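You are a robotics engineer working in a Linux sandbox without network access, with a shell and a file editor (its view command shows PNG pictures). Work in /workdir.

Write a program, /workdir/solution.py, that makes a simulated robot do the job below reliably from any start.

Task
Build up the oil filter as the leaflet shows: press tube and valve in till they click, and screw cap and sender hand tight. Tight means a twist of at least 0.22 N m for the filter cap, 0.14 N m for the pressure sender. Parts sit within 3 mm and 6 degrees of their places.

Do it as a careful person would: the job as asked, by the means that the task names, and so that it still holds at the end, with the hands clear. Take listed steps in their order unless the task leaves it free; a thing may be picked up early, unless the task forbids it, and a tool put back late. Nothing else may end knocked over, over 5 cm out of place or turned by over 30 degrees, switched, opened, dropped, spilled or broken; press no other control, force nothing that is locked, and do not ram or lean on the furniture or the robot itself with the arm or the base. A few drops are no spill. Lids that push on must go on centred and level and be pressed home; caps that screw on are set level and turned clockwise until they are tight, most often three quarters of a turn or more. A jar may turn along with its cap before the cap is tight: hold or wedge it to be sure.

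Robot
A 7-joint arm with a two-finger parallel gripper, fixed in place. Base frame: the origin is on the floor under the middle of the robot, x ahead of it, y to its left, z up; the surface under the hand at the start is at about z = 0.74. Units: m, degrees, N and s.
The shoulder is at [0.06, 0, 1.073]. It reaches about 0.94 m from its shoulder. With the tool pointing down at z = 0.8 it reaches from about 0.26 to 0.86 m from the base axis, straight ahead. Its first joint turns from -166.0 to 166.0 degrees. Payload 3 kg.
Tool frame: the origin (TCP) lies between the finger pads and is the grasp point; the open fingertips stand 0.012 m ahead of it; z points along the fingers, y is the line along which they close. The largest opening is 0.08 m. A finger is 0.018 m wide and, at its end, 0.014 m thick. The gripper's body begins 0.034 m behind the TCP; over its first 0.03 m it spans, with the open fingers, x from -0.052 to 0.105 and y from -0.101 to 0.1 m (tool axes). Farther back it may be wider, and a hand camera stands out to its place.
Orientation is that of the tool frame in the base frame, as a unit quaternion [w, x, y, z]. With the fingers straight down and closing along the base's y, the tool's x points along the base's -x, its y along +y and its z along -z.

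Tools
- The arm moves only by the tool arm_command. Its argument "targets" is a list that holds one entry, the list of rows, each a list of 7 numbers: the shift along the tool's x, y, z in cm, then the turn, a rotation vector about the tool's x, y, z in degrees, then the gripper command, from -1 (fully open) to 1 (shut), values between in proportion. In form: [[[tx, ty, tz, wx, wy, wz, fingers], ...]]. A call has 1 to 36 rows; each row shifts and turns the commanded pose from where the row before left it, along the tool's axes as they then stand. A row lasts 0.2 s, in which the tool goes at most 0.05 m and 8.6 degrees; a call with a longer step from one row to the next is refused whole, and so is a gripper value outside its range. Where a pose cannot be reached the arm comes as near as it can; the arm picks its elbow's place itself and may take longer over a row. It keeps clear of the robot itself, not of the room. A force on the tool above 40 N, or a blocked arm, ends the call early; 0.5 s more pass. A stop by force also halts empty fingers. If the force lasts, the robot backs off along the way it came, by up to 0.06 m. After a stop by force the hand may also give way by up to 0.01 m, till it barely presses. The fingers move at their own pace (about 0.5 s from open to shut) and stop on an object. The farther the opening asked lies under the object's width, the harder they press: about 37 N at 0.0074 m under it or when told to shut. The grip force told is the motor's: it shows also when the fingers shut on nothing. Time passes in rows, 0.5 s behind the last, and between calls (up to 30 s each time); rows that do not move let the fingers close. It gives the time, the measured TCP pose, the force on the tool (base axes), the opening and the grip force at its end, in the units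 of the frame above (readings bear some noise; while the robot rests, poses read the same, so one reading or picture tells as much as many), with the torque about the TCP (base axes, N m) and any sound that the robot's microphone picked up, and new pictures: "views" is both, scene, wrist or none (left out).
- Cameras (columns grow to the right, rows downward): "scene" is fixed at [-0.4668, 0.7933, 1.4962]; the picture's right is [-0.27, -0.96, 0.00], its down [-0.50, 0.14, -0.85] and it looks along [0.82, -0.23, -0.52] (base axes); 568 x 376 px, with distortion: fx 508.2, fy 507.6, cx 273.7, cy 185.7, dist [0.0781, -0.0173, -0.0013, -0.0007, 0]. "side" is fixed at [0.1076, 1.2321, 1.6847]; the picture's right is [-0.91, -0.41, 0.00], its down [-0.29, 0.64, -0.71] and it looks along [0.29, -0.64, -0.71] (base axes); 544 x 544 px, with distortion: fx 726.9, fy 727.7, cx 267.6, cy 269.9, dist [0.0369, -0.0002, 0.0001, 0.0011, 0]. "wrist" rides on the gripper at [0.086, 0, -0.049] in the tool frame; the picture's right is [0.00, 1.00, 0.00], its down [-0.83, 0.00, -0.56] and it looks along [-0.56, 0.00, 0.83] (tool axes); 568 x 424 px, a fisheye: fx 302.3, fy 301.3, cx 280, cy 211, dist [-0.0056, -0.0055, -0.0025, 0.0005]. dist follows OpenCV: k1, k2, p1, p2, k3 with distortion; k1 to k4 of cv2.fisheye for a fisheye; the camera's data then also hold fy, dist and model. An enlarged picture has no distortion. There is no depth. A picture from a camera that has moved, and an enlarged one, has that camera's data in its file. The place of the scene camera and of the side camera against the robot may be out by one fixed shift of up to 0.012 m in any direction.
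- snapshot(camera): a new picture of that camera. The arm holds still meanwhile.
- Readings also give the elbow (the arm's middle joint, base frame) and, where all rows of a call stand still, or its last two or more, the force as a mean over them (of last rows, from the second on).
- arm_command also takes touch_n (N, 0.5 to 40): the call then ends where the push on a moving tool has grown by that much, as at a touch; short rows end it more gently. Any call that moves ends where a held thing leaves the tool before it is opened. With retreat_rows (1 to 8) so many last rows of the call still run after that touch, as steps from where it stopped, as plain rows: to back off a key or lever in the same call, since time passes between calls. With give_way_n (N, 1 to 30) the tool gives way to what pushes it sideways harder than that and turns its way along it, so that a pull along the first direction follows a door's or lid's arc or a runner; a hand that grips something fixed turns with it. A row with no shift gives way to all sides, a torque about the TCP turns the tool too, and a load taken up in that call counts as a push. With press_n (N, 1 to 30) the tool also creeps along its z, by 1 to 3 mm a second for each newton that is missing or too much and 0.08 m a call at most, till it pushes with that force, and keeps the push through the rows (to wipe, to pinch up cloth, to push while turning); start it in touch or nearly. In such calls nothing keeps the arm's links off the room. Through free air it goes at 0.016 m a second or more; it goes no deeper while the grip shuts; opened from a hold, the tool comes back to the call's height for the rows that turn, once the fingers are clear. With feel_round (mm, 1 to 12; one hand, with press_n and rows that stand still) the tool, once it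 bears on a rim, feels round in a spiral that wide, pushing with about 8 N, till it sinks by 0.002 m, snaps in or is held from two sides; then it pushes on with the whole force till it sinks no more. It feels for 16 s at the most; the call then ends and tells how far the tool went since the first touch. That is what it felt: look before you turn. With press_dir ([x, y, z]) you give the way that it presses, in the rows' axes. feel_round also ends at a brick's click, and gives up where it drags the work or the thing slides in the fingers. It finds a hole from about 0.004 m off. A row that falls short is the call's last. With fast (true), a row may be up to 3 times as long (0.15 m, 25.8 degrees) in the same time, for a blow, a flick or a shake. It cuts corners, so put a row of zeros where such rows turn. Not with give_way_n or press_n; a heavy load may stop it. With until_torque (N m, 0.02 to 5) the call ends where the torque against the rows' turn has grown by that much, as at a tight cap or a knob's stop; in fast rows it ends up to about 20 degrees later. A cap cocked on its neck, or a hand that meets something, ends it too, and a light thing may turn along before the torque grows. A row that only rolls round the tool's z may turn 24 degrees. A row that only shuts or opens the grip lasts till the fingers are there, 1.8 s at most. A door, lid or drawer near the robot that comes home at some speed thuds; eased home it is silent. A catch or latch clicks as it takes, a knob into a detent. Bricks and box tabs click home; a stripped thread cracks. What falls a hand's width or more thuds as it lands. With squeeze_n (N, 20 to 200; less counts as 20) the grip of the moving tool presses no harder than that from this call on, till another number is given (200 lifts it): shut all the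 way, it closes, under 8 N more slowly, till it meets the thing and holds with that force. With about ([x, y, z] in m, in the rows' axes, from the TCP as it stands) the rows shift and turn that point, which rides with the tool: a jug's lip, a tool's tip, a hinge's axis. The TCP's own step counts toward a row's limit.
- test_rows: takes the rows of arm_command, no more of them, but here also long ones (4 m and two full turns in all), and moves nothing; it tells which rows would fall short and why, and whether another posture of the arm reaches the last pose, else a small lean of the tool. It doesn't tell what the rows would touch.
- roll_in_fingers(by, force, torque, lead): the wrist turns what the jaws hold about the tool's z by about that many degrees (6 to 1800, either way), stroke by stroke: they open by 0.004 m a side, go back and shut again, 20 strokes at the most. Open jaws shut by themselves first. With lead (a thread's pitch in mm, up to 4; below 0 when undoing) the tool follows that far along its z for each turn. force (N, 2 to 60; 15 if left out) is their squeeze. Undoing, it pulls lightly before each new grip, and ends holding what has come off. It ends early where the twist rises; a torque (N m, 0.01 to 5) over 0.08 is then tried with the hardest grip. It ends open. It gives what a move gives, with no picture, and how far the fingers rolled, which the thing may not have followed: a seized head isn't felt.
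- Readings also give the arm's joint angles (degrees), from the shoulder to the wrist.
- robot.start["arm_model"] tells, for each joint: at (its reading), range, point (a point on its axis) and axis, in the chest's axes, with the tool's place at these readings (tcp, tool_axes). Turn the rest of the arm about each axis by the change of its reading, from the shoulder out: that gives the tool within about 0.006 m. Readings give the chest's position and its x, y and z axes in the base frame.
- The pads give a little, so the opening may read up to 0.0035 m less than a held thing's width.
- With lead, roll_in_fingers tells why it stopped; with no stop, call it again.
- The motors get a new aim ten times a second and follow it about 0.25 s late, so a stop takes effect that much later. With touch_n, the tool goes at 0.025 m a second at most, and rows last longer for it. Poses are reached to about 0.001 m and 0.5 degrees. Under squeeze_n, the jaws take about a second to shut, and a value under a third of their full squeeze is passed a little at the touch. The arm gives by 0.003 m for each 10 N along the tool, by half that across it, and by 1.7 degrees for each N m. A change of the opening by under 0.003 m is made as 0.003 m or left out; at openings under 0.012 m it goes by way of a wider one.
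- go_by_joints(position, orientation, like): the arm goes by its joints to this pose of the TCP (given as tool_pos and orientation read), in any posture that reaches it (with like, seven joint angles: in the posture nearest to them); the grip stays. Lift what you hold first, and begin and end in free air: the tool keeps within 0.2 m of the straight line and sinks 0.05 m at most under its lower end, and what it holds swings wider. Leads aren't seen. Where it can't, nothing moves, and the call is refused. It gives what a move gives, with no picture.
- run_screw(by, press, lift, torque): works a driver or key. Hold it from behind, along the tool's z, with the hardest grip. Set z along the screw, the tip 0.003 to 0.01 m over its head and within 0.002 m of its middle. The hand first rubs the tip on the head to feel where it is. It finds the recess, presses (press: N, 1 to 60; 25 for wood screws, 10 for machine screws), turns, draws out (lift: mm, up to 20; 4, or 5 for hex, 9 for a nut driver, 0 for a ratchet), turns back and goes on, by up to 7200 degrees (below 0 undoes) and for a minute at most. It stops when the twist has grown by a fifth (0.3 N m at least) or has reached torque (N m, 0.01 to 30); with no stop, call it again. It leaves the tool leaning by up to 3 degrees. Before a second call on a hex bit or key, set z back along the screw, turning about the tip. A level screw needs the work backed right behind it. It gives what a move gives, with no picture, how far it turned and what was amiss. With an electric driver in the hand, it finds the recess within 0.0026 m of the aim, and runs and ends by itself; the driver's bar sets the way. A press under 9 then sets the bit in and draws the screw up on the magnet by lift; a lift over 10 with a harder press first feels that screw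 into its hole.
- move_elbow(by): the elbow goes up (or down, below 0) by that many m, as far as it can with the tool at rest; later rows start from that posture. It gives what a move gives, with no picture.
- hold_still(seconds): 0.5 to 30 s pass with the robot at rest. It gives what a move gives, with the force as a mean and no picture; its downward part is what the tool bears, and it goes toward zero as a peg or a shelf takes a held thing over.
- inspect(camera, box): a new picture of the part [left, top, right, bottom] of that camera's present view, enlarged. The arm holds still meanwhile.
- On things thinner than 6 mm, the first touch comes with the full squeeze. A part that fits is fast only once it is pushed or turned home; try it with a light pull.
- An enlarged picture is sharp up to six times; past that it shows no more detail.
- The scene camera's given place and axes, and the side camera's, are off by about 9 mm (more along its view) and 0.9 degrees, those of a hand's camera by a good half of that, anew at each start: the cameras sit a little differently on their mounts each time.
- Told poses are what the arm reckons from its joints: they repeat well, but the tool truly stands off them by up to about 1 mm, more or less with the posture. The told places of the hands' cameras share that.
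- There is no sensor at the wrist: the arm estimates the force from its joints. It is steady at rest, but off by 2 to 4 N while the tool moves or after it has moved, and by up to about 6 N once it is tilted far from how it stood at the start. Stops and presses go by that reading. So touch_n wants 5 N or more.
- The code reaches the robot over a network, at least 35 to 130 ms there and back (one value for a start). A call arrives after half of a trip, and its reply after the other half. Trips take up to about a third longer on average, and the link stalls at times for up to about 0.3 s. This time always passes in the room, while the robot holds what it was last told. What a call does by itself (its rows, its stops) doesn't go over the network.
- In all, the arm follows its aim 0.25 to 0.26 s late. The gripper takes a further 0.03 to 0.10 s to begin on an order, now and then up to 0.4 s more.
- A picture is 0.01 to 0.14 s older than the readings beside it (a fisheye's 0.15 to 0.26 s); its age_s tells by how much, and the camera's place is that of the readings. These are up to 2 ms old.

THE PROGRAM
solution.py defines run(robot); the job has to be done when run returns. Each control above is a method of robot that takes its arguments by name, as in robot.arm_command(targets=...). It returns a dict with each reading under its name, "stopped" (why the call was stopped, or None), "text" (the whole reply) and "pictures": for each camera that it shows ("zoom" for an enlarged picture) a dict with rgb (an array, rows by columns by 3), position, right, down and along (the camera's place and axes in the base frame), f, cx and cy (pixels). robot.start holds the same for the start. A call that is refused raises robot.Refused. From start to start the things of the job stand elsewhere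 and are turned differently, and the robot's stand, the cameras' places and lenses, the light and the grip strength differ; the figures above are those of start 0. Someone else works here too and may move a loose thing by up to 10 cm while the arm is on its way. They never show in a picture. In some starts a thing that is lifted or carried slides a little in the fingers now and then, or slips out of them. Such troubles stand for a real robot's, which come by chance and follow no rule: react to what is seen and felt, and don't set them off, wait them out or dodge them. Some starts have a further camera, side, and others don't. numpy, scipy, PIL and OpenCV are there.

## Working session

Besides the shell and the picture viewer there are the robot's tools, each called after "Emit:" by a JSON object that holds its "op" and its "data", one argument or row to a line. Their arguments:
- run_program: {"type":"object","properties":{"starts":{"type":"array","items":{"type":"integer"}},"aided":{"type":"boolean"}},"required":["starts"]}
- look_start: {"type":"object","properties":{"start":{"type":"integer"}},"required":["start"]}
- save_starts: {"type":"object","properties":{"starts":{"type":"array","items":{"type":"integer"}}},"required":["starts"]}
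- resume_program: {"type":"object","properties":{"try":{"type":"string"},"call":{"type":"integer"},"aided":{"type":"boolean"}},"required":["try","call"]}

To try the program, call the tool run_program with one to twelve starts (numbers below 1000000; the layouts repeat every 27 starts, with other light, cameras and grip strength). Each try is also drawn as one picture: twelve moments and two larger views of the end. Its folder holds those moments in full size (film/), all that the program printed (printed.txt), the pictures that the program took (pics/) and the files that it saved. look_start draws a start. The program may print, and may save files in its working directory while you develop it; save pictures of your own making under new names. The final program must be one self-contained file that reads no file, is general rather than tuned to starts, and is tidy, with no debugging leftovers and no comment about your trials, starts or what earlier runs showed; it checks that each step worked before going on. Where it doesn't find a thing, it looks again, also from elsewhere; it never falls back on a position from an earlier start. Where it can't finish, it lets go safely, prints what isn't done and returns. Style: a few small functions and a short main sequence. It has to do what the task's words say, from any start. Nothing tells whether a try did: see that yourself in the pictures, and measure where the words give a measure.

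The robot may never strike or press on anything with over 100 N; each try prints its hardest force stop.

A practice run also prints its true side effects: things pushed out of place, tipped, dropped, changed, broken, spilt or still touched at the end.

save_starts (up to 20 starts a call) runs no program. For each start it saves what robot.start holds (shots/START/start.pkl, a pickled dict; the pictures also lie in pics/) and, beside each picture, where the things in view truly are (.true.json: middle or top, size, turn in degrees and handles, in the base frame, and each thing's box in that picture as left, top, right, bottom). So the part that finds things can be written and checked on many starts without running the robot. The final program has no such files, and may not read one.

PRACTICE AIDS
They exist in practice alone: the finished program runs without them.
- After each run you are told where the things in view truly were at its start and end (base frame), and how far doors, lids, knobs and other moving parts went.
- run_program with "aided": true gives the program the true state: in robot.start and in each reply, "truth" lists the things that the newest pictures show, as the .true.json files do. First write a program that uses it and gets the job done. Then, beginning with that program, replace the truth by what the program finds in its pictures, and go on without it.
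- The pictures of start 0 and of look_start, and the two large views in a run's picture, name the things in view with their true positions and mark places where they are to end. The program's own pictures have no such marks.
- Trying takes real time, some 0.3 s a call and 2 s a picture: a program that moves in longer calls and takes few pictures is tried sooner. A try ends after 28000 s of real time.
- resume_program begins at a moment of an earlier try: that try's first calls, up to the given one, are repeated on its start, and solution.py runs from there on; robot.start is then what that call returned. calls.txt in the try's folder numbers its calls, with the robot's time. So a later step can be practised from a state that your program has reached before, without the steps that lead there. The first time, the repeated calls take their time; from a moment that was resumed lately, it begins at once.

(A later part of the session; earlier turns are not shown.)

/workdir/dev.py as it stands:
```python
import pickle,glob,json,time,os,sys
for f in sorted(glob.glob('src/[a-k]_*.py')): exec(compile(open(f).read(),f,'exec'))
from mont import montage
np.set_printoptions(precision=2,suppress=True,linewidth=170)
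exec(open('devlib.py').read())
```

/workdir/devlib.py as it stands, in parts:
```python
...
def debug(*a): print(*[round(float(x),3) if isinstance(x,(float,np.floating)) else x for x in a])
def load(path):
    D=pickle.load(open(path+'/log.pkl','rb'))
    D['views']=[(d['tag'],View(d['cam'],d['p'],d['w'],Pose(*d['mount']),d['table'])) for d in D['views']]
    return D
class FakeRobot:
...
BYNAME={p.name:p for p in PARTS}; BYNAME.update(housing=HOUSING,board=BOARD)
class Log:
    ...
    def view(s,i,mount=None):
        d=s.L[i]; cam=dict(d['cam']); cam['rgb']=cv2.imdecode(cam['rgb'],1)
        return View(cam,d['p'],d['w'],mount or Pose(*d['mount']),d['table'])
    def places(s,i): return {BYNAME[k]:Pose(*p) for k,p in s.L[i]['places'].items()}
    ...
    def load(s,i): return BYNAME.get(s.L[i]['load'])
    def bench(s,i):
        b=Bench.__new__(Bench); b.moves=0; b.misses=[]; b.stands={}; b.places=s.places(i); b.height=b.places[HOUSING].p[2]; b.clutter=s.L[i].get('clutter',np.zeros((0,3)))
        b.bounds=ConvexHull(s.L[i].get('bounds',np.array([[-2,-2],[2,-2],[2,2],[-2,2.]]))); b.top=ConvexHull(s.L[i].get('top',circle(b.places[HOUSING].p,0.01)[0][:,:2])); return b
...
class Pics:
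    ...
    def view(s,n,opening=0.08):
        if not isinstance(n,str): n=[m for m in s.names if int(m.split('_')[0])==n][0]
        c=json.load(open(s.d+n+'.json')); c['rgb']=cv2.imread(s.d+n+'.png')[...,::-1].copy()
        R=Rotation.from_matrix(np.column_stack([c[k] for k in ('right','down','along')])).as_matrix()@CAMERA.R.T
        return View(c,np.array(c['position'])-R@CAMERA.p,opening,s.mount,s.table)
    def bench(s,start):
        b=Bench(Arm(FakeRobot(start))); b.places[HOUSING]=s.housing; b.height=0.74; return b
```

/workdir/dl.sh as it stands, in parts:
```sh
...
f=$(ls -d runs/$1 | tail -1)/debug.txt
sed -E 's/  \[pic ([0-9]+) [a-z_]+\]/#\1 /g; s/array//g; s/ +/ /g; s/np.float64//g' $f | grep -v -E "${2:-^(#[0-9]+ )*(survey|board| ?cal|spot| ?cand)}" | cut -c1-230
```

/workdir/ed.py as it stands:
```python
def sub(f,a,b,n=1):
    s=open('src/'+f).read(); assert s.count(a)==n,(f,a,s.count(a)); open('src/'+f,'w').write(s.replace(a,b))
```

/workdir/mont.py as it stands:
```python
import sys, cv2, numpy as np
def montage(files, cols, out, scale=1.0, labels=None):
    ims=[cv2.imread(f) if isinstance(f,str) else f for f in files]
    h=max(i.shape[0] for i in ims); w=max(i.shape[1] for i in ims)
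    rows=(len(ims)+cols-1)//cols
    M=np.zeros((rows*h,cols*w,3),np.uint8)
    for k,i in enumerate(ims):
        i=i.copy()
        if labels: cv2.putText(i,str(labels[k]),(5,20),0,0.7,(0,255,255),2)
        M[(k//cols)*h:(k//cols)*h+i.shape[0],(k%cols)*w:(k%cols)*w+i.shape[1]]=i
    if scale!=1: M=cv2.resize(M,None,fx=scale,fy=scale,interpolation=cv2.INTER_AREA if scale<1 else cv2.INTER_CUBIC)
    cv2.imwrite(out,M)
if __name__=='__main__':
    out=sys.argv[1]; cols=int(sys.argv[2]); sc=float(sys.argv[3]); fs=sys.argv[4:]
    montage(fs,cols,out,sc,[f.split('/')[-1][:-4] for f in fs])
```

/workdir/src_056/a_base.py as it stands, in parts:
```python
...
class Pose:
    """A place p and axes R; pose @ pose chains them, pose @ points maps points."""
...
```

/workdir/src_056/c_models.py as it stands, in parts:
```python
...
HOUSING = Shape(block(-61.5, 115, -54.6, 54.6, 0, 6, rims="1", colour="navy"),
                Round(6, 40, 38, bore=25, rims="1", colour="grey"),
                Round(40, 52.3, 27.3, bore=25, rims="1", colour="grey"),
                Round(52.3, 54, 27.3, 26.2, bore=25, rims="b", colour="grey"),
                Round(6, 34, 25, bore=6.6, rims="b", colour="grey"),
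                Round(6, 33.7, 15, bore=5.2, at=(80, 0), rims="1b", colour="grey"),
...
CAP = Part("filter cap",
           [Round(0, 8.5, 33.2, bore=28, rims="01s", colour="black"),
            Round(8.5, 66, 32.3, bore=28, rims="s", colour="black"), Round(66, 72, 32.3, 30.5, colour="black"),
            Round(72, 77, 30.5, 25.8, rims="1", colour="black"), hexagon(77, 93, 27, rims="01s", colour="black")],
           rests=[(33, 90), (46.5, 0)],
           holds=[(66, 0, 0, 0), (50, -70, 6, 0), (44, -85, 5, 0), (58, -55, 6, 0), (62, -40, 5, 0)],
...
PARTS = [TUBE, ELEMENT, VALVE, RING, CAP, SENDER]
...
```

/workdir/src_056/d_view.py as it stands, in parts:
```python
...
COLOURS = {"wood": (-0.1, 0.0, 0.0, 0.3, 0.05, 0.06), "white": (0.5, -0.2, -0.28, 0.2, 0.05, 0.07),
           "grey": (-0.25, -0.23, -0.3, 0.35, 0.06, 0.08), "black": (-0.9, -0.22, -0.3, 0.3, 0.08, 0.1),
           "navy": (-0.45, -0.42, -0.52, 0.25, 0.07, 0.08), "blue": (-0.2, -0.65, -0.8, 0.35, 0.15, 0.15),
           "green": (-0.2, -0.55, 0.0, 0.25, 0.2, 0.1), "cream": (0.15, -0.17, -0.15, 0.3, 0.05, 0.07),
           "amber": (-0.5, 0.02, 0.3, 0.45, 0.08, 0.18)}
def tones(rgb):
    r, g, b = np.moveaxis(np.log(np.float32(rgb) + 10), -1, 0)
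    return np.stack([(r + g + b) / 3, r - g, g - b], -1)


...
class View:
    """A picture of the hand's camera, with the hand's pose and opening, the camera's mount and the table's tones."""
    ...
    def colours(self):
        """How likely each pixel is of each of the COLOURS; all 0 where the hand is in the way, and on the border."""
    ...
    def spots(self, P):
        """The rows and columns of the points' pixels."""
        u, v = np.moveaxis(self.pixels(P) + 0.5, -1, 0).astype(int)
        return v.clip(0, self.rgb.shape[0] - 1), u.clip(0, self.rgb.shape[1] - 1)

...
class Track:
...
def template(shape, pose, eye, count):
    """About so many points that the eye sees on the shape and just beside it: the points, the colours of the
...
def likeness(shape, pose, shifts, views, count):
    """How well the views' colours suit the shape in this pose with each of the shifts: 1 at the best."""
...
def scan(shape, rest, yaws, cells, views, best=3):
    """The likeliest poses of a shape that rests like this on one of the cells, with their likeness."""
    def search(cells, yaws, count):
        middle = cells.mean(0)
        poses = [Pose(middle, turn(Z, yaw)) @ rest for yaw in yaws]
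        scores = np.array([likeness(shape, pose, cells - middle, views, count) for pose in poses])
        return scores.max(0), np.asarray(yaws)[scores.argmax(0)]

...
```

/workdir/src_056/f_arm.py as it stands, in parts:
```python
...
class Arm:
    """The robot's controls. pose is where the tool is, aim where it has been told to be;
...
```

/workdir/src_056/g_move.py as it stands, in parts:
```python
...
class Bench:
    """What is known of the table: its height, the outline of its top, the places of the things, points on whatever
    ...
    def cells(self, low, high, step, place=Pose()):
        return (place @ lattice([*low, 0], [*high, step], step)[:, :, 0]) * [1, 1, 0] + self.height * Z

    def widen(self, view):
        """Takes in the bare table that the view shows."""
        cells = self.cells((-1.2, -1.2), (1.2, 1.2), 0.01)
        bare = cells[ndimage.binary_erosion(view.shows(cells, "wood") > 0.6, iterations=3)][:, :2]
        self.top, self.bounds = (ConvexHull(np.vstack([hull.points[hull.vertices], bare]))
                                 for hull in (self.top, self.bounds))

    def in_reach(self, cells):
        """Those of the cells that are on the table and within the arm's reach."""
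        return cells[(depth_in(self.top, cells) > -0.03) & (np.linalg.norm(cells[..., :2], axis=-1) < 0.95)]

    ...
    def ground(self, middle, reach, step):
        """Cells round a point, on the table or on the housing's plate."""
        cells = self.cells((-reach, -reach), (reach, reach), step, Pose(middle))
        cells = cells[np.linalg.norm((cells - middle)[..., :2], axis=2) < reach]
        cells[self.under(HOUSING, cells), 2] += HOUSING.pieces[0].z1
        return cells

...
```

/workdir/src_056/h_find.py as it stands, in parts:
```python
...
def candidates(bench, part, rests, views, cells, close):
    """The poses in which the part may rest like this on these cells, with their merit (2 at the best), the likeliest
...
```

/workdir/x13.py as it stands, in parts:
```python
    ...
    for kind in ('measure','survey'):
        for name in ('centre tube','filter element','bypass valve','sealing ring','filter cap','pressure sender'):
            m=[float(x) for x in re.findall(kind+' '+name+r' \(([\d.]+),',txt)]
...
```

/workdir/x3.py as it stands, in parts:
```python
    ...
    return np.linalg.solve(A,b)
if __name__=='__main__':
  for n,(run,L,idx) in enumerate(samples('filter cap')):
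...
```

```bash
cd /workdir; cat > x14.py <<'E'
exec(open('dev.py').read())
import re
samples=[]
for d in sorted(glob.glob('runs/05[06]_*')+glob.glob('runs/04[23]_*')):
    if not os.path.exists(d+'/log.pkl'): continue
    L=Log(d); txt=open(d+'/debug.txt').read()
    for a,b,m in re.findall(r'\[pic (\d+) close_views\]  \[pic (\d+) close_views\]measure filter cap \(([\d.]+),',txt):
        a,b=int(a),int(b)
        if b+1<len(L.L) and CAP in L.places(b+1) and float(m)>0.85:
            samples.append((d,float(m),[L.L[a],L.L[b]],{k:v for k,v in L.L[b+1]['places'].items()}))
    hs=[i for i,x in enumerate(L.L) if x['tag']=='measure_housing']
    samples.append((d,None,[dict(L.L[i],mount=L.L[-1]['mount']) for i in hs[-5:]]+[dict(L.L[hs[-6]],mount=L.L[-1]['mount'])],L.L[-1]['places']))
for s in samples:
    for v in s[2]:
        for k in ('clutter','bounds','top'): v.pop(k,None)
pickle.dump(samples,open('/tmp/cap.pkl','wb')); print(len(samples))
E
python x14.py; cat > x15.py <<'E'
exec(open('dev.py').read())
samples=pickle.load(open('/tmp/cap.pkl','rb'))
def mk(d):
    cam=dict(d['cam']); cam['rgb']=cv2.imdecode(cam['rgb'],1); return View(cam,d['p'],d['w'],Pose(*d['mount']),d['table'])
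rows=[]
for d,m,vs,pl in samples:
    shape=CAP if m else HOUSING
    pose=Pose(*pl['filter cap' if m else 'housing']); out=[]
    for v in map(mk,vs[:2]):
        P,c,on=template(shape,pose,v.camera.p,400); k=on&(c==list(COLOURS).index('black' if m else 'grey'))
        t=(tones(cv2.GaussianBlur(v.rgb,(0,0),0.7))-v.table)[v.spots(P[k])]
        P2=P[~on]; tb=(tones(v.rgb)-v.table)[v.spots(P2)]
        out.append(np.r_[np.percentile(t[:,0],[10,50,90]),np.median(t[:,1:],axis=0),np.median(tb[:,0])])
    rows.append((m or 0,d[5:],np.mean(out,0)))
for m,d,o in sorted(rows,key=first):
    if m: print(m,d,o)
H=np.array([o for m,d,o in rows if not m]); print('housing',np.percentile(H,[0,10,50,90,100],axis=0))
E
python x15.py
```

```text
Traceback (most recent call last):
  File "/workdir/x14.py", line 12, in <module>
    samples.append((d,None,[dict(L.L[i],mount=L.L[-1]['mount']) for i in hs[-5:]]+[dict(L.L[hs[-6]],mount=L.L[-1]['mount'])],L.L[-1]['places']))
                                                                                            ~~^^^^
IndexError: list index out of range
Traceback (most recent call last):
  File "/workdir/x15.py", line 2, in <module>
    samples=pickle.load(open('/tmp/cap.pkl','rb'))
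                        ~~~~^^^^^^^^^^^^^^^^^^^^^
FileNotFoundError: [Errno 2] No such file or directory: '/tmp/cap.pkl'
```

```bash
cd /workdir; sed -i "s/^    samples.append((d,None/    if len(hs)>5: samples.append((d,None/" x14.py; python x14.py; python x15.py
```

```text
141
0.91 050_start424 [-0.26 -0.26 -0.26 -0.22 -0.29 -0.24]
0.99 056_start519 [-1.07 -0.56 -0.17 -0.18 -0.29  0.14]
1.04 056_start519 [-1.07 -0.57 -0.15 -0.18 -0.3   0.15]
1.05 056_start519 [-1.08 -0.59 -0.16 -0.18 -0.29  0.13]
1.05 056_start519 [-1.15 -0.64 -0.28 -0.18 -0.3   0.09]
1.05 056_start519 [-1.06 -0.59 -0.18 -0.18 -0.29  0.15]
1.08 043_start34 [-0.95 -0.57 -0.2  -0.19 -0.29  0.  ]
1.08 056_start519 [-1.08 -0.6  -0.18 -0.18 -0.29  0.1 ]
1.08 056_start519 [-1.03 -0.55 -0.16 -0.18 -0.3   0.18]
1.09 050_start430 [-0.99 -0.72 -0.34 -0.18 -0.3   0.07]
1.09 056_start507 [-1.05 -0.59 -0.27 -0.19 -0.29 -0.02]
1.09 056_start519 [-1.08 -0.57 -0.17 -0.18 -0.3   0.16]
1.09 056_start519 [-1.03 -0.54 -0.15 -0.18 -0.3   0.19]
1.1 056_start519 [-1.04 -0.53 -0.17 -0.18 -0.3   0.18]
1.11 043_start62 [-0.97 -0.63 -0.24 -0.18 -0.29 -0.02]
1.11 056_start519 [-1.08 -0.6  -0.21 -0.18 -0.3   0.14]
1.11 056_start519 [-1.03 -0.53 -0.19 -0.18 -0.3   0.2 ]
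1.12 056_start519 [-1.11 -0.62 -0.22 -0.18 -0.29  0.11]
1.13 050_start424 [-1.   -0.7  -0.24 -0.19 -0.29 -0.22]
1.15 043_start34 [-0.93 -0.7  -0.38 -0.19 -0.29 -0.06]
1.15 056_start519 [-1.11 -0.55 -0.24 -0.18 -0.3   0.14]
1.17 056_start519 [-1.12 -0.59 -0.25 -0.18 -0.3   0.11]
1.17 056_start519 [-1.16 -0.62 -0.28 -0.18 -0.3   0.09]
1.18 056_start519 [-1.07 -0.53 -0.23 -0.19 -0.3   0.18]
1.19 050_start424 [-1.   -0.71 -0.24 -0.19 -0.3  -0.24]
1.19 056_start501 [-1.24 -0.61 -0.25 -0.19 -0.29 -0.01]
1.19 056_start511 [-0.94 -0.62 -0.41 -0.18 -0.29 -0.02]
1.2 056_start519 [-1.1  -0.6  -0.22 -0.18 -0.3   0.13]
1.21 050_start438 [-1.22 -0.7  -0.25 -0.18 -0.3   0.03]
1.21 056_start507 [-0.9  -0.69 -0.4  -0.19 -0.29 -0.06]
1.21 056_start519 [-1.13 -0.61 -0.26 -0.18 -0.3   0.12]
1.22 056_start519 [-1.09 -0.58 -0.25 -0.18 -0.3   0.14]
1.23 056_start505 [-0.9  -0.62 -0.16 -0.19 -0.3  -0.1 ]
1.23 056_start519 [-0.98 -0.67 -0.45 -0.18 -0.29  0.09]
1.23 056_start519 [-1.16 -0.61 -0.28 -0.18 -0.3   0.1 ]
1.23 056_start519 [-1.08 -0.55 -0.21 -0.19 -0.3   0.15]
1.24 043_start62 [-0.93 -0.64 -0.27 -0.18 -0.29 -0.01]
1.24 056_start503 [-1.05 -0.76 -0.56 -0.18 -0.29 -0.02]
1.24 056_start519 [-1.08 -0.55 -0.23 -0.18 -0.3   0.15]
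1.24 056_start519 [-1.09 -0.6  -0.25 -0.18 -0.3   0.13]
1.24 056_start519 [-1.17 -0.62 -0.31 -0.18 -0.3   0.09]
1.25 043_start79 [-1.09 -0.81 -0.45 -0.19 -0.3  -0.03]
1.25 056_start411 [-1.   -0.77 -0.48 -0.18 -0.29 -0.07]
1.25 056_start501 [-1.29 -0.66 -0.24 -0.19 -0.29 -0.02]
1.25 056_start501 [-0.88 -0.6  -0.27 -0.18 -0.29  0.17]
1.25 056_start511 [-0.84 -0.59 -0.24 -0.18 -0.3   0.16]
1.25 056_start519 [-1.06 -0.57 -0.21 -0.18 -0.3   0.15]
1.26 056_start519 [-1.   -0.68 -0.48 -0.18 -0.29  0.09]
1.27 050_start430 [-0.92 -0.69 -0.26 -0.18 -0.3   0.1 ]
1.27 056_start519 [-1.1  -0.61 -0.23 -0.18 -0.3   0.11]
1.28 056_start507 [-1.4  -0.65 -0.3  -0.19 -0.29 -0.06]
1.29 043_start16 [-0.8  -0.58 -0.3  -0.19 -0.3   0.12]
1.29 050_start276 [-0.91 -0.63 -0.37 -0.18 -0.28  0.12]
1.29 050_start420 [-1.08 -0.8  -0.48 -0.19 -0.3  -0.  ]
1.3 050_start415 [-1.43 -0.74 -0.48 -0.19 -0.29 -0.05]
1.3 050_start415 [-1.03 -0.78 -0.54 -0.19 -0.29 -0.04]
1.31 050_start276 [-0.78 -0.57 -0.28 -0.18 -0.29  0.12]
1.31 050_start415 [-1.42 -0.71 -0.45 -0.19 -0.29 -0.03]
1.33 043_start34 [-0.97 -0.58 -0.17 -0.19 -0.29  0.02]
1.33 050_start415 [-1.6  -0.74 -0.43 -0.18 -0.29 -0.08]
1.33 050_start430 [-1.13 -0.68 -0.37 -0.18 -0.29 -0.06]
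1.33 056_start519 [-1.01 -0.69 -0.48 -0.18 -0.29  0.07]
1.34 050_start403 [-1.18 -0.73 -0.39 -0.18 -0.29 -0.14]
1.34 050_start438 [-1.28 -0.79 -0.32 -0.18 -0.29 -0.01]
1.35 043_start20 [-1.09 -0.69 -0.53 -0.19 -0.29  0.15]
1.35 043_start23 [-1.37 -0.71 -0.3  -0.18 -0.3  -0.08]
1.35 050_start415 [-1.6  -0.74 -0.43 -0.18 -0.29  0.01]
1.36 050_start415 [-1.55 -0.68 -0.36 -0.18 -0.29  0.04]
1.36 050_start415 [-1.41 -0.74 -0.41 -0.19 -0.29 -0.05]
1.36 056_start519 [-1.   -0.69 -0.48 -0.18 -0.29  0.07]
1.37 043_start17 [-1.22 -0.72 -0.59 -0.18 -0.27 -0.05]
1.37 056_start500 [-1.04 -0.8  -0.56 -0.17 -0.29 -0.03]
1.38 043_start21 [-0.97 -0.75 -0.4  -0.19 -0.3  -0.07]
1.38 050_start453 [-0.95 -0.73 -0.41 -0.18 -0.3  -0.04]
1.39 050_start415 [-1.46 -0.75 -0.5  -0.19 -0.29 -0.05]
1.39 050_start438 [-1.15 -0.85 -0.42 -0.18 -0.3  -0.04]
1.4 050_start403 [-1.01 -0.77 -0.41 -0.18 -0.3   0.  ]
1.4 050_start459 [-0.97 -0.72 -0.38 -0.18 -0.29 -0.04]
1.44 050_start415 [-1.65 -0.79 -0.48 -0.18 -0.29 -0.01]
1.44 056_start508 [-1.12 -0.84 -0.37 -0.18 -0.3  -0.1 ]
1.45 043_start79 [-1.08 -0.8  -0.57 -0.19 -0.29 -0.15]
1.46 043_start26 [-1.19 -0.71 -0.52 -0.18 -0.28  0.03]
1.46 050_start430 [-1.03 -0.74 -0.47 -0.18 -0.29 -0.08]
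1.46 050_start446 [-1.07 -0.83 -0.63 -0.18 -0.29 -0.09]
1.47 056_start506 [-1.46 -0.84 -0.61 -0.17 -0.28 -0.02]
1.49 050_start420 [-1.47 -0.83 -0.46 -0.19 -0.29 -0.21]
1.5 056_start506 [-1.45 -0.86 -0.66 -0.17 -0.28 -0.09]
1.51 043_start87 [-1.01 -0.79 -0.45 -0.18 -0.3  -0.08]
1.52 056_start506 [-1.3  -0.86 -0.69 -0.19 -0.28 -0.01]
1.53 043_start24 [-1.1  -0.73 -0.51 -0.18 -0.31  0.02]
1.53 056_start506 [-1.37 -0.94 -0.76 -0.17 -0.28 -0.09]
1.55 056_start502 [-1.09 -0.86 -0.61 -0.18 -0.3  -0.1 ]
1.56 050_start403 [-1.08 -0.79 -0.56 -0.18 -0.29 -0.19]
1.56 050_start438 [-1.08 -0.86 -0.48 -0.18 -0.3  -0.14]
housing [[-0.9  -0.31 -0.05 -0.2  -0.29 -0.13]
 [-0.82 -0.26  0.09 -0.19 -0.28 -0.02]
 [-0.69 -0.14  0.18 -0.19 -0.28  0.06]
 [-0.57 -0.05  0.28 -0.19 -0.27  0.15]
 [-0.47  0.11  0.39 -0.18 -0.27  0.19]]
```

```bash
cd /workdir; cat > x16.py <<'E'
exec(open('dev.py').read())
samples=pickle.load(open('/tmp/cap.pkl','rb'))
def mk(d):
    cam=dict(d['cam']); cam['rgb']=cv2.imdecode(cam['rgb'],1); return View(cam,d['p'],d['w'],Pose(*d['mount']),d['table'])
seen=set(); caps=[]
for s in samples:
    if s[1] and s[1]>0.95 and (s[0] not in seen or s[1]<1.1): seen.add(s[0]); caps.append(s)
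hs=[s for s in samples if not s[1]]
O=np.zeros((1,3))
for name,black,grey in (('old',COLOURS['black'],COLOURS['grey']),
    ('a',(-0.75,-0.2,-0.3,0.3,0.08,0.1),COLOURS['grey']),
    ('b',(-0.75,-0.2,-0.3,0.3,0.07,0.09),(-0.15,-0.22,-0.3,0.35,0.06,0.08)),
    ('c',(-0.75,-0.19,-0.3,0.3,0.06,0.08),(-0.15,-0.21,-0.29,0.35,0.06,0.08))):
    COLOURS['black'],COLOURS['grey']=black,grey
    c=[likeness(CAP,Pose(*pl['filter cap']),O,list(map(mk,vs)),300)[0] for d,m,vs,pl in caps]
    h=[likeness(HOUSING,Pose(*pl['housing']),O,[mk(vs[-1])],300)[0] for d,m,vs,pl in hs]
    z=[likeness(HOUSING,Pose(*pl['housing']),O,[mk(vs[0])],300)[0] for d,m,vs,pl in hs]
    print(name,'cap',np.percentile(c,[0,10,50,90]),'housing',np.percentile(h,[0,10,50,90]),np.percentile(z,[0,10,50,90]))
E
python x16.py; grep -h "spot" runs/05[06]_*/debug.txt runs/04[1-3]*/debug.txt | awk '{print $3,$4}' | sed 's/.*sweep\]spot/sweep/; s/.*measure_housing\]spot/meas/' | sort -k1,1 -k2,2n | awk '{a[$1]=a[$1]" "$2} END{for(k in a) print k,a[k]}'
```

```text
old cap [0.32 0.36 0.52 0.63] housing [0.38 0.44 0.5  0.56] [0.41 0.48 0.54 0.59]
a cap [0.4  0.42 0.59 0.67] housing [0.36 0.4  0.47 0.52] [0.39 0.45 0.51 0.55]
b cap [0.44 0.46 0.64 0.73] housing [0.35 0.4  0.47 0.54] [0.4  0.48 0.53 0.57]
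c cap [0.45 0.48 0.66 0.75] housing [0.39 0.43 0.5  0.56] [0.43 0.5  0.56 0.6 ]
meas  0.305 0.372 0.396 0.41 0.416 0.418 0.419 0.426 0.43 0.441 0.45 0.451 0.454 0.458 0.461 0.462 0.463 0.464 0.466 0.475 0.476 0.477 0.489 0.49 0.492 0.497 0.499 0.507 0.508 0.51 0.512 0.512 0.512 0.513 0.515 0.515 0.515 0.517 0.518 0.521 0.523 0.523 0.523 0.526 0.528 0.535 0.537 0.538 0.546 0.546 0.548 0.55 0.555 0.556 0.558 0.561 0.563 0.566
sweep  0.349 0.383 0.39 0.419 0.422 0.438 0.442 0.449 0.454 0.456 0.459 0.461 0.461 0.461 0.465 0.473 0.476 0.483 0.485 0.485 0.494 0.495 0.495 0.502 0.504 0.504 0.506 0.513 0.514 0.516 0.519 0.52 0.522 0.522 0.531 0.539 0.54 0.545 0.546 0.549 0.551 0.555 0.557 0.558 0.558 0.56 0.561 0.564 0.571 0.574 0.583 0.586 0.587 0.587 0.592 0.605 0.613 0.616 0.62
```

```bash
cd /workdir; cat > x17.py <<'E'
exec(open('dev.py').read())
import re
O=np.zeros((1,3)); old=dict(COLOURS)
variants=dict(old=(old['black'],old['grey']),c=((-0.75,-0.19,-0.3,0.3,0.06,0.08),(-0.15,-0.21,-0.29,0.35,0.06,0.08)),
   d=((-0.75,-0.19,-0.3,0.3,0.06,0.08),(-0.17,-0.22,-0.3,0.33,0.06,0.08)))
R={}
for d in sorted(glob.glob('runs/05[06]_*')):
    L=Log(d); txt=open(d+'/debug.txt').read(); done=set()
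    jobs=[]
    for kind in ('measure','seat'):
      for a,b,name,m in re.findall(r'\[pic (\d+) close_views\]  \[pic (\d+) close_views\]'+kind+r' ([a-z]+ [a-z]+) \(?([\d.]+)',txt):
        a,b=int(a),int(b); part=BYNAME[name]
        if (kind,name) not in done and b+1<len(L.L) and part in L.places(b+1) and float(m)>(1.0 if kind=='measure' else 0.7):
            done.add((kind,name)); jobs.append((kind,part,[a,b],L.places(b+1)[part]))
    ov=[i for i,x in enumerate(L.L) if x['tag']=='overview'][:4]
    for part,pose in L.places(ov[-1]+1).items():
        if part in PARTS: jobs.append(('survey',part,ov,pose))
    for name,(black,grey) in variants.items():
        COLOURS['black'],COLOURS['grey']=black,grey; cache={}
        for kind,part,idx,pose in jobs:
            vs=[cache.get(i) or cache.setdefault(i,L.view(i)) for i in idx]
            R.setdefault((kind,part.name,name),[]).append(likeness(part,pose,O,vs,300)[0])
for k in sorted(R): print(k,np.percentile(R[k],[0,10,50,90]))
E
python x17.py
```

```text
('measure', 'bypass valve', 'c') [0.66 0.74 0.81 0.84]
('measure', 'bypass valve', 'd') [0.66 0.74 0.81 0.84]
('measure', 'bypass valve', 'old') [0.68 0.75 0.81 0.84]
('measure', 'centre tube', 'c') [0.64 0.65 0.68 0.7 ]
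('measure', 'centre tube', 'd') [0.65 0.66 0.69 0.71]
('measure', 'centre tube', 'old') [0.66 0.67 0.7  0.72]
('measure', 'filter cap', 'c') [0.48 0.59 0.7  0.76]
('measure', 'filter cap', 'd') [0.48 0.6  0.71 0.77]
('measure', 'filter cap', 'old') [0.35 0.43 0.57 0.67]
('measure', 'filter element', 'c') [0.69 0.73 0.83 0.87]
('measure', 'filter element', 'd') [0.69 0.73 0.83 0.87]
('measure', 'filter element', 'old') [0.56 0.61 0.74 0.8 ]
('measure', 'pressure sender', 'c') [0.75 0.78 0.81 0.86]
('measure', 'pressure sender', 'd') [0.75 0.78 0.81 0.86]
('measure', 'pressure sender', 'old') [0.75 0.78 0.81 0.86]
('measure', 'sealing ring', 'c') [0.92 0.97 0.99 0.99]
('measure', 'sealing ring', 'd') [0.92 0.97 0.99 0.99]
('measure', 'sealing ring', 'old') [0.92 0.97 0.98 0.99]
('seat', 'bypass valve', 'c') [0.69 0.72 0.77 0.8 ]
('seat', 'bypass valve', 'd') [0.69 0.72 0.77 0.8 ]
('seat', 'bypass valve', 'old') [0.71 0.73 0.78 0.81]
('seat', 'centre tube', 'c') [0.49 0.5  0.52 0.55]
('seat', 'centre tube', 'd') [0.49 0.51 0.53 0.56]
('seat', 'centre tube', 'old') [0.49 0.51 0.53 0.56]
('seat', 'filter cap', 'c') [0.57 0.61 0.65 0.68]
('seat', 'filter cap', 'd') [0.58 0.62 0.66 0.69]
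('seat', 'filter cap', 'old') [0.55 0.56 0.63 0.67]
('seat', 'filter element', 'c') [0.64 0.66 0.69 0.7 ]
('seat', 'filter element', 'd') [0.64 0.66 0.69 0.7 ]
('seat', 'filter element', 'old') [0.54 0.59 0.64 0.68]
('seat', 'pressure sender', 'c') [0.72 0.74 0.78 0.82]
('seat', 'pressure sender', 'd') [0.72 0.74 0.78 0.82]
('seat', 'pressure sender', 'old') [0.72 0.74 0.78 0.82]
('seat', 'sealing ring', 'c') [0.58 0.59 0.61 0.66]
('seat', 'sealing ring', 'd') [0.58 0.59 0.61 0.65]
('seat', 'sealing ring', 'old') [0.57 0.58 0.6  0.64]
('survey', 'bypass valve', 'c') [0.53 0.57 0.64 0.69]
('survey', 'bypass valve', 'd') [0.53 0.57 0.64 0.69]
('survey', 'bypass valve', 'old') [0.53 0.58 0.64 0.7 ]
('survey', 'centre tube', 'c') [0.65 0.68 0.72 0.76]
('survey', 'centre tube', 'd') [0.66 0.7  0.74 0.77]
('survey', 'centre tube', 'old') [0.68 0.71 0.75 0.79]
('survey', 'filter cap', 'c') [0.56 0.58 0.73 0.78]
('survey', 'filter cap', 'd') [0.56 0.59 0.74 0.79]
('survey', 'filter cap', 'old') [0.43 0.47 0.65 0.73]
('survey', 'filter element', 'c') [0.43 0.5  0.75 0.8 ]
('survey', 'filter element', 'd') [0.43 0.5  0.75 0.81]
('survey', 'filter element', 'old') [0.32 0.37 0.72 0.77]
('survey', 'pressure sender', 'c') [0.43 0.55 0.61 0.69]
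('survey', 'pressure sender', 'd') [0.43 0.55 0.61 0.69]
('survey', 'pressure sender', 'old') [0.43 0.55 0.61 0.69]
('survey', 'sealing ring', 'c') [0.73 0.78 0.87 0.93]
('survey', 'sealing ring', 'd') [0.74 0.78 0.87 0.93]
('survey', 'sealing ring', 'old') [0.73 0.78 0.87 0.92]
```

```bash
cd /workdir; python - <<'E'
from ed import sub
sub('d_view.py','"grey": (-0.25, -0.23, -0.3, 0.35, 0.06, 0.08), "black": (-0.9, -0.22, -0.3, 0.3, 0.08, 0.1),','"grey": (-0.17, -0.22, -0.3, 0.33, 0.06, 0.08), "black": (-0.75, -0.19, -0.3, 0.3, 0.06, 0.08),')
E
cat > x18.py <<'E'
exec(open('dev.py').read())
import re
_d=debug; debug=lambda *a:None
runs=sorted(glob.glob('runs/05[06]_*'))[int(sys.argv[1])::2]
for d in runs:
    L=Log(d); s=int(d.split('start')[1]); txt=open(d+'/debug.txt').read()
    ov=[i for i,x in enumerate(L.L) if x['tag']=='overview'][:4]
    ref=L.places(ov[-1]+1); b=L.bench(ov[-1]+1); b.places={HOUSING:ref[HOUSING]}
    b0=Bench(Arm(FakeRobot(s))); v=L.view(0); b0.widen(v); cells=b0.in_reach(b0.cells((-1,-1),(1,1),0.01))
    hs=scan(HOUSING, Pose(-HOUSING.middle * [1, 1, 0]), range(0, 360, 15), cells, [v])
    out=f"{d[5:]} housing was {re.search(r'spot ([-0-9.]+)',txt)[1]} now {[(round(float(m),2),round(np.linalg.norm(p.p-ref[HOUSING].p)*1e3)) for m,p in hs[:2]]}"
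    views=[L.view(i) for i in ov]
    middle = b.places[HOUSING] @ (0.08 * X); cells = b.in_reach(b.ground(middle, 0.4, 0.005))
    for part in sorted(PARTS,key=lambda p:-p.radius):
        e=candidates(b,part,part.rests[:2],views,cells,close=False); b.places[part]=e[0][1]
        off=[np.linalg.norm(p@part.middle-ref[part]@part.middle)*1e3 for m,p in e]
        false=[m for (m,p),o in zip(e,off) if o>40]
        out+=f" | {part.name.split()[1]} {e[0][0]:.2f} {off[0]:.0f}mm f{max(false,default=0):.2f}"
    print(out,flush=True)
E
(OMP_NUM_THREADS=1 python x18.py 0 > /tmp/o0 2>&1 &) ; OMP_NUM_THREADS=1 timeout 560 python x18.py 1 > /tmp/o1 2>&1; sleep 10; cat /tmp/o0 /tmp/o1
```

```text
050_start276 housing was 0.504 now [(0.48, 4), (0.25, 516)] | cap 1.59 0mm f1.07 | element 1.43 0mm f0.00 | tube 1.62 0mm f1.15 | ring 1.77 0mm f0.00 | sender 1.55 0mm f1.00 | valve 1.64 0mm f0.00
050_start411 housing was 0.461 now [(0.39, 7), (0.34, 366)] | cap 1.64 0mm f1.25 | element 1.50 0mm f0.00 | tube 1.50 0mm f1.02 | ring 1.66 0mm f0.00 | sender 1.46 0mm f0.97 | valve 1.60 0mm f0.00
050_start420 housing was 0.587 now [(0.53, 13), (0.24, 695)] | cap 1.64 0mm f1.14 | element 1.73 0mm f0.00 | tube 1.57 0mm f1.00 | ring 1.75 0mm f0.00 | sender 1.55 0mm f1.09 | valve 1.45 0mm f0.00
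050_start425 housing was 0.438 now [(0.37, 8), (0.33, 369)] | cap 1.67 0mm f1.19 | element 1.81 0mm f0.00 | tube 1.59 0mm f1.07 | ring 1.80 0mm f0.00 | sender 1.61 0mm f1.00 | valve 1.59 0mm f0.00
050_start438 housing was 0.39 now [(0.37, 561), (0.34, 372)] | cap 1.64 0mm f1.22 | element 1.48 0mm f0.00 | tube 1.68 0mm f1.13 | ring 1.78 0mm f0.00 | sender 1.55 0mm f0.99 | valve 1.62 0mm f0.00
050_start453 housing was 0.557 now [(0.52, 8), (0.23, 733)] | cap 1.48 0mm f1.05 | element 1.76 0mm f0.00 | tube 1.55 0mm f0.00 | ring 1.72 0mm f0.00 | sender 1.39 0mm f0.94 | valve 1.45 0mm f1.09
056_start411 housing was 0.461 now [(0.39, 8), (0.34, 365)] | cap 1.63 0mm f1.25 | element 1.50 0mm f0.00 | tube 1.62 0mm f1.09 | ring 1.68 0mm f0.00 | sender 1.51 0mm f1.06 | valve 1.62 0mm f0.00
056_start501 housing was 0.62 now [(0.55, 4), (0.36, 503)] | cap 1.55 0mm f0.00 | element 1.61 0mm f0.00 | tube 1.73 0mm f1.12 | ring 1.76 0mm f0.00 | sender 1.59 0mm f0.87 | valve 1.53 0mm f1.15
056_start503 housing was 0.555 now [(0.51, 3), (0.3, 357)] | cap 1.53 0mm f0.94 | element 1.78 0mm f0.00 | tube 1.68 0mm f0.00 | ring 1.67 0mm f0.00 | sender 1.34 0mm f0.95 | valve 1.50 0mm f0.91
056_start505 housing was 0.461 now [(0.43, 14), (0.31, 577)] | cap 1.48 0mm f1.09 | element 1.78 0mm f0.00 | tube 1.61 0mm f1.17 | ring 1.77 0mm f0.00 | sender 1.54 0mm f0.00 | valve 1.48 0mm f1.06
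056_start507 housing was 0.558 now [(0.53, 9), (0.33, 480)] | cap 1.37 0mm f0.98 | element 1.67 0mm f0.00 | tube 1.60 0mm f0.00 | ring 1.59 0mm f0.00 | sender 1.36 0mm f1.00 | valve 1.35 0mm f0.98
056_start511 housing was 0.558 now [(0.52, 13), (0.29, 537)] | cap 1.68 0mm f1.03 | element 1.51 0mm f0.00 | tube 1.70 0mm f0.00 | ring 1.80 0mm f0.00 | sender 1.52 0mm f1.03 | valve 1.60 0mm f0.00
050_start403 housing was 0.494 now [(0.42, 7), (0.32, 371)] | cap 1.71 0mm f1.12 | element 1.60 0mm f0.00 | tube 1.72 0mm f0.00 | ring 1.82 0mm f0.00 | sender 1.47 0mm f1.06 | valve 1.58 0mm f0.00
050_start415 housing was 0.574 now [(0.52, 11), (0.33, 486)] | cap 1.57 0mm f0.00 | element 1.78 0mm f0.00 | tube 1.61 0mm f1.06 | ring 1.80 0mm f0.00 | sender 1.57 0mm f0.94 | valve 1.78 0mm f0.00
050_start424 housing was 0.513 now [(0.47, 8), (0.29, 365)] | cap 1.49 0mm f1.06 | element 1.79 0mm f0.00 | tube 1.69 0mm f1.08 | ring 1.74 0mm f0.00 | sender 1.47 0mm f0.00 | valve 1.45 0mm f1.18
050_start430 housing was 0.551 now [(0.53, 4), (0.36, 649)] | cap 1.63 0mm f0.96 | element 1.41 0mm f0.00 | tube 1.64 0mm f0.00 | ring 1.66 0mm f0.00 | sender 1.43 0mm f1.01 | valve 1.50 0mm f1.08
050_start446 housing was 0.571 now [(0.38, 51), (0.32, 373)] | cap 1.52 0mm f0.94 | element 1.77 0mm f0.00 | tube 1.59 0mm f1.08 | ring 1.80 0mm f0.00 | sender 1.42 0mm f1.07 | valve 1.59 0mm f0.00
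050_start459 housing was 0.564 now [(0.52, 6), (0.32, 510)] | cap 1.58 0mm f1.10 | element 1.78 0mm f0.00 | tube 1.60 0mm f0.00 | ring 1.85 0mm f0.00 | sender 1.58 0mm f0.93 | valve 1.71 0mm f0.00
056_start500 housing was 0.514 now [(0.45, 22), (0.32, 368)] | cap 1.48 0mm f1.18 | element 1.73 0mm f0.00 | tube 1.61 0mm f1.03 | ring 1.72 0mm f0.00 | sender 1.28 0mm f0.92 | valve 1.52 0mm f0.00
056_start502 housing was 0.454 now [(0.39, 19), (0.26, 640)] | cap 1.68 0mm f1.00 | element 1.56 0mm f0.00 | tube 1.58 0mm f0.98 | ring 1.71 0mm f0.00 | sender 1.54 0mm f0.94 | valve 1.52 0mm f0.00
056_start504 housing was 0.522 now [(0.47, 10), (0.33, 494)] | cap 1.54 0mm f0.97 | element 1.72 0mm f0.00 | tube 1.63 0mm f1.17 | ring 1.65 0mm f0.00 | sender 1.54 0mm f0.89 | valve 1.63 0mm f0.00
056_start506 housing was 0.52 now [(0.47, 10), (0.34, 367)] | cap 1.68 0mm f1.21 | element 1.80 0mm f0.00 | tube 1.62 0mm f1.09 | ring 1.84 0mm f0.00 | sender 1.61 0mm f0.99 | valve 1.54 0mm f0.00
056_start508 housing was 0.504 now [(0.42, 4), (0.34, 364)] | cap 1.55 0mm f1.11 | element 1.74 0mm f0.00 | tube 1.63 0mm f1.06 | ring 1.66 0mm f0.00 | sender 1.51 0mm f0.97 | valve 1.63 0mm f0.00
056_start519 housing was 0.539 now [(0.53, 5), (0.36, 533)] | cap 1.40 0mm f1.05 | element 1.28 0mm f0.00 | tube 1.59 0mm f0.98 | ring 1.74 0mm f0.00 | sender 1.45 0mm f0.99 | valve 1.62 0mm f0.00
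```

```bash
cd /workdir; cat > x19.py <<'E'
exec(open('dev.py').read())
import re
debug=lambda *a:None
OLD=dict(COLOURS); OLD['grey']=(-0.25, -0.23, -0.3, 0.35, 0.06, 0.08); OLD['black']=(-0.9, -0.22, -0.3, 0.3, 0.08, 0.1); NEW=dict(COLOURS)
def grab(shape,pose,views):
    out=[]
    for v in views:
        P,c,on=template(shape,pose,v.camera.p,250); sp=v.spots(P)
        t=(tones(cv2.GaussianBlur(v.rgb,(0,0),0.7))-v.table)[sp]; out.append((t,c,on,v.colours[(*sp,0)]>0))
    return out
S=[]
for d in sorted(glob.glob('runs/05[06]_*')+glob.glob('runs/04[1-3]_*'))[int(sys.argv[1])::2]:
    L=Log(d); s=int(d.split('start')[1]); txt=open(d+'/debug.txt').read()
    ov=[i for i,x in enumerate(L.L) if x['tag']=='overview'][:4]
    if L.L[0]['tag']!='sweep' or not ov: continue
    ref=L.places(ov[-1]+1); hs=[i for i,x in enumerate(L.L) if x['tag']=='measure_housing']
    for kind,i in (('sweep',0),('second',hs[-6])):
        peaks=[]
        for C in (OLD,NEW):
            COLOURS.update(C); b0=Bench(Arm(FakeRobot(s))); v=L.view(i); b0.widen(v); cells=b0.in_reach(b0.cells((-1,-1),(1,1),0.01))
            peaks+=scan(HOUSING, Pose(-HOUSING.middle * [1, 1, 0]), range(0, 360, 15), cells, [v],3)
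        good=[np.linalg.norm(p.p-ref[HOUSING].p)<0.03 for m,p in peaks]
        S.append((kind,d,[grab(HOUSING,p,[v]) for (m,p),g in zip(peaks,good) if g],[grab(HOUSING,p,[v]) for (m,p),g in zip(peaks,good) if not g]))
    done=set()
    for kind in ('measure','seat'):
      for a,b,name,m in re.findall(r'\[pic (\d+) close_views\]  \[pic (\d+) close_views\]'+kind+r' ([a-z]+ [a-z]+) \(?([\d.]+)',txt):
        a,b=int(a),int(b); part=BYNAME[name]
        if ((kind,name) not in done or part is CAP and float(m)<1.1 and kind=='measure') and b+1<len(L.L) and part in L.places(b+1) and float(m)>(1.0 if kind=='measure' else 0.7):
            done.add((kind,name)); S.append((kind+' '+name,d,[grab(part,L.places(b+1)[part],[L.view(a),L.view(b)])],[]))
pickle.dump(S,open(f'/tmp/S{sys.argv[1]}.pkl','wb'))
E
(OMP_NUM_THREADS=1 python x19.py 0 > /tmp/o0 2>&1 &) ; OMP_NUM_THREADS=1 timeout 570 python x19.py 1 > /tmp/o1 2>&1; sleep 5; cat /tmp/o0 /tmp/o1; ls -la /tmp/S?.pkl
```

```text
-rw-r--r-- 1 agent agent 4663878 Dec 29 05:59 /tmp/S0.pkl
-rw-r--r-- 1 agent agent 4686420 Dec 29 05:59 /tmp/S1.pkl
```

```bash
cd /workdir; cat > x20.py <<'E'
exec(open('dev.py').read())
OLD=dict(COLOURS); OLD['grey']=(-0.25, -0.23, -0.3, 0.35, 0.06, 0.08); OLD['black']=(-0.9, -0.22, -0.3, 0.3, 0.08, 0.1); NEW=dict(COLOURS)
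S=pickle.load(open('/tmp/S0.pkl','rb'))+pickle.load(open('/tmp/S1.pkl','rb'))
T=[];C=[];W=[];G=[];meta=[]
for k,(kind,d,good,bad) in enumerate(S):
    for flag,items in ((1,good),(0,bad)):
        for views in items:
            seen=np.array([[ (ok&on).sum()/max(on.sum(),1),(ok&~on).sum()/max((~on).sum(),1)] for t,c,on,ok in views]).sum(0); seen=np.maximum(seen,0.5*len(views))
            for t,c,on,ok in views:
                T.append(t);C.append(c);W.append(ok*np.where(on,1/max(on.sum(),1)/seen[0],-1/max((~on).sum(),1)/seen[1]));G.append(np.full(len(c),len(meta)))
            meta.append((k,flag))
T,C,W,G=map(np.concatenate,(T,C,W,G)); meta=np.array(meta); T=np.float32(T)
def scores(COL):
    means, spreads = np.float32(list(COL.values())).reshape(-1, 2, 3).transpose(1, 0, 2)
    likely = (1 + (((T[:, None] - means) / spreads) ** 2).sum(-1) / 8) ** -5.5 / spreads.prod(1)
    p=likely[np.arange(len(C)),C]/likely.sum(-1); s=np.bincount(G,p*W)
    R={}
    for k,(kind,d,good,bad) in enumerate(S):
        m=meta[:,0]==k
        if good: 
            R.setdefault(kind,[]).append(s[m&(meta[:,1]==1)].max())
            if bad: R.setdefault(kind+' margin',[]).append(R[kind][-1]-s[m&(meta[:,1]==0)].max())
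    return R
def show(name,COL):
    R=scores(COL); print(name,{k:COL[k] for k in ('grey','black','navy')})
    for k in ('sweep','sweep margin','second','second margin','measure filter cap','measure filter element','measure centre tube','seat filter cap'): print('    ',k,np.percentile(R[k],[0,10,50,90]))
if __name__=='__main__':
  show('old',OLD); show('new',NEW)
  for grey,black in (((-0.3,-0.2,-0.28,0.35,0.06,0.07),(-0.8,-0.19,-0.3,0.3,0.06,0.08)),((-0.25,-0.21,-0.29,0.35,0.06,0.08),(-0.82,-0.19,-0.3,0.3,0.06,0.08))):
    show('x',dict(OLD,grey=grey,black=black))
  navy=list(COLOURS).index('navy'); grey=list(COLOURS).index('grey')
  for kind in ('sweep','second'):
    m=np.isin(G,[i for i,(k,f) in enumerate(meta) if f and S[k][0]==kind])&(W>0)
    for c in (navy,grey): print(kind,c,(m&(C==c)).sum(),np.percentile(T[m&(C==c)],[10,30,50,70,90],axis=0).T)
E
python x20.py
```

```text
old {'grey': (-0.25, -0.23, -0.3, 0.35, 0.06, 0.08), 'black': (-0.9, -0.22, -0.3, 0.3, 0.08, 0.1), 'navy': (-0.45, -0.42, -0.52, 0.25, 0.07, 0.08)}
     sweep [0.35 0.45 0.51 0.58]
     sweep margin [-0.01  0.07  0.19  0.28]
     second [0.4  0.43 0.5  0.55]
     second margin [0.07 0.12 0.2  0.27]
     measure filter cap [0.32 0.36 0.52 0.63]
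     measure filter element [0.57 0.62 0.73 0.79]
     measure centre tube [0.66 0.67 0.71 0.73]
     seat filter cap [0.51 0.55 0.62 0.67]
new {'grey': (-0.17, -0.22, -0.3, 0.33, 0.06, 0.08), 'black': (-0.75, -0.19, -0.3, 0.3, 0.06, 0.08), 'navy': (-0.45, -0.42, -0.52, 0.25, 0.07, 0.08)}
     sweep [0.29 0.38 0.48 0.54]
     sweep margin [-0.06  0.04  0.18  0.28]
     second [0.39 0.41 0.49 0.54]
     second margin [0.09 0.12 0.23 0.28]
     measure filter cap [0.45 0.49 0.67 0.76]
     measure filter element [0.69 0.75 0.81 0.87]
     measure centre tube [0.65 0.66 0.7  0.72]
     seat filter cap [0.55 0.62 0.66 0.69]
x {'grey': (-0.3, -0.2, -0.28, 0.35, 0.06, 0.07), 'black': (-0.8, -0.19, -0.3, 0.3, 0.06, 0.08), 'navy': (-0.45, -0.42, -0.52, 0.25, 0.07, 0.08)}
     sweep [0.36 0.47 0.56 0.62]
     sweep margin [-0.02  0.09  0.22  0.32]
     second [0.46 0.48 0.56 0.61]
     second margin [0.11 0.2  0.28 0.34]
     measure filter cap [0.37 0.4  0.56 0.65]
     measure filter element [0.62 0.67 0.75 0.81]
     measure centre tube [0.65 0.66 0.69 0.72]
     seat filter cap [0.5  0.53 0.59 0.62]
x {'grey': (-0.25, -0.21, -0.29, 0.35, 0.06, 0.08), 'black': (-0.82, -0.19, -0.3, 0.3, 0.06, 0.08), 'navy': (-0.45, -0.42, -0.52, 0.25, 0.07, 0.08)}
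     sweep [0.34 0.44 0.53 0.59]
     sweep margin [-0.03  0.07  0.21  0.3 ]
     second [0.44 0.45 0.53 0.58]
     second margin [0.11 0.16 0.26 0.31]
     measure filter cap [0.39 0.43 0.6  0.69]
     measure filter element [0.64 0.69 0.78 0.83]
     measure centre tube [0.65 0.66 0.69 0.72]
     seat filter cap [0.55 0.57 0.63 0.66]
sweep 4 7541 [[-0.67 -0.52 -0.43 -0.34 -0.21]
 [-0.34 -0.32 -0.3  -0.27 -0.12]
 [-0.46 -0.45 -0.43 -0.4  -0.22]]
sweep 2 8199 [[-0.69 -0.49 -0.34 -0.2  -0.02]
 [-0.22 -0.2  -0.19 -0.18 -0.15]
 [-0.33 -0.3  -0.29 -0.27 -0.24]]
second 4 9149 [[-0.85 -0.68 -0.59 -0.49 -0.34]
 [-0.34 -0.32 -0.31 -0.29 -0.15]
 [-0.46 -0.44 -0.43 -0.4  -0.25]]
second 2 8171 [[-0.8  -0.51 -0.37 -0.26 -0.11]
 [-0.22 -0.2  -0.19 -0.18 -0.17]
 [-0.32 -0.29 -0.28 -0.27 -0.25]]
```

```bash
cd /workdir; cat > x21.py <<'E'
src=open('x20.py').read(); exec(src[:src.index("if __name__")])
navy=(-0.5,-0.33,-0.44,0.3,0.06,0.07)
for grey,black,navy in (((-0.2,-0.2,-0.29,0.35,0.06,0.07),(-0.78,-0.19,-0.3,0.3,0.06,0.07),navy),
      ((-0.15,-0.2,-0.29,0.35,0.06,0.07),(-0.75,-0.19,-0.3,0.3,0.06,0.07),navy),
      ((-0.17,-0.21,-0.29,0.33,0.06,0.08),(-0.75,-0.19,-0.3,0.3,0.06,0.08),(-0.5,-0.35,-0.46,0.3,0.06,0.07))):
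    COL=dict(OLD,grey=grey,black=black,navy=navy); show('x',COL)
    R0,R=scores(OLD),scores(COL)
    print('   ',{k:(round(min(R[k])-min(R0[k]),2),round(np.median(R[k])-np.median(R0[k]),2)) for k in R if ' ' in k and 'margin' not in k})
E
python x21.py | sed 's/np.float64//g'
```

```text
x {'grey': (-0.2, -0.2, -0.29, 0.35, 0.06, 0.07), 'black': (-0.78, -0.19, -0.3, 0.3, 0.06, 0.07), 'navy': (-0.5, -0.33, -0.44, 0.3, 0.06, 0.07)}
     sweep [0.35 0.51 0.61 0.68]
     sweep margin [-0.01  0.14  0.28  0.41]
     second [0.53 0.55 0.63 0.7 ]
     second margin [0.14 0.27 0.33 0.42]
     measure filter cap [0.4  0.45 0.62 0.7 ]
     measure filter element [0.66 0.72 0.8  0.84]
     measure centre tube [0.65 0.66 0.7  0.72]
     seat filter cap [0.54 0.57 0.62 0.66]
    {'seat centre tube': ((0.01), (0.01)), 'seat filter element': ((0.07), (0.05)), 'seat bypass valve': ((-0.02), (-0.01)), 'seat sealing ring': ((0.01), (0.01)), 'seat filter cap': ((0.03), (0.01)), 'seat pressure sender': ((0.1), (0.08)), 'measure pressure sender': ((0.08), (0.06)), 'measure centre tube': ((-0.01), (-0.01)), 'measure filter element': ((0.1), (0.07)), 'measure bypass valve': ((-0.01), (-0.0)), 'measure sealing ring': ((0.01), (0.0)), 'measure filter cap': ((0.08), (0.1))}
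x {'grey': (-0.15, -0.2, -0.29, 0.35, 0.06, 0.07), 'black': (-0.75, -0.19, -0.3, 0.3, 0.06, 0.07), 'navy': (-0.5, -0.33, -0.44, 0.3, 0.06, 0.07)}
     sweep [0.34 0.5  0.6  0.67]
     sweep margin [-0.02  0.12  0.27  0.4 ]
     second [0.52 0.54 0.61 0.69]
     second margin [0.13 0.25 0.33 0.41]
     measure filter cap [0.43 0.47 0.65 0.73]
     measure filter element [0.69 0.74 0.81 0.85]
     measure centre tube [0.65 0.66 0.7  0.72]
     seat filter cap [0.54 0.59 0.64 0.67]
    {'seat centre tube': ((0.01), (0.01)), 'seat filter element': ((0.08), (0.06)), 'seat bypass valve': ((-0.02), (-0.01)), 'seat sealing ring': ((0.01), (0.01)), 'seat filter cap': ((0.03), (0.02)), 'seat pressure sender': ((0.1), (0.08)), 'measure pressure sender': ((0.08), (0.06)), 'measure centre tube': ((-0.01), (-0.01)), 'measure filter element': ((0.12), (0.08)), 'measure bypass valve': ((-0.01), (-0.01)), 'measure sealing ring': ((0.01), (0.0)), 'measure filter cap': ((0.11), (0.12))}
x {'grey': (-0.17, -0.21, -0.29, 0.33, 0.06, 0.08), 'black': (-0.75, -0.19, -0.3, 0.3, 0.06, 0.08), 'navy': (-0.5, -0.35, -0.46, 0.3, 0.06, 0.07)}
     sweep [0.33 0.47 0.58 0.65]
     sweep margin [-0.02  0.11  0.26  0.38]
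     second [0.5  0.52 0.6  0.66]
     second margin [0.13 0.23 0.32 0.4 ]
     measure filter cap [0.44 0.48 0.66 0.75]
     measure filter element [0.69 0.74 0.81 0.86]
     measure centre tube [0.64 0.65 0.69 0.71]
     seat filter cap [0.57 0.61 0.66 0.69]
    {'seat centre tube': ((-0.01), (-0.01)), 'seat filter element': ((0.08), (0.06)), 'seat bypass valve': ((-0.02), (-0.01)), 'seat sealing ring': ((0.01), (0.01)), 'seat filter cap': ((0.05), (0.04)), 'seat pressure sender': ((0.09), (0.07)), 'measure pressure sender': ((0.07), (0.05)), 'measure centre tube': ((-0.02), (-0.02)), 'measure filter element': ((0.12), (0.09)), 'measure bypass valve': ((-0.01), (-0.0)), 'measure sealing ring': ((0.01), (0.0)), 'measure filter cap': ((0.12), (0.14))}
```

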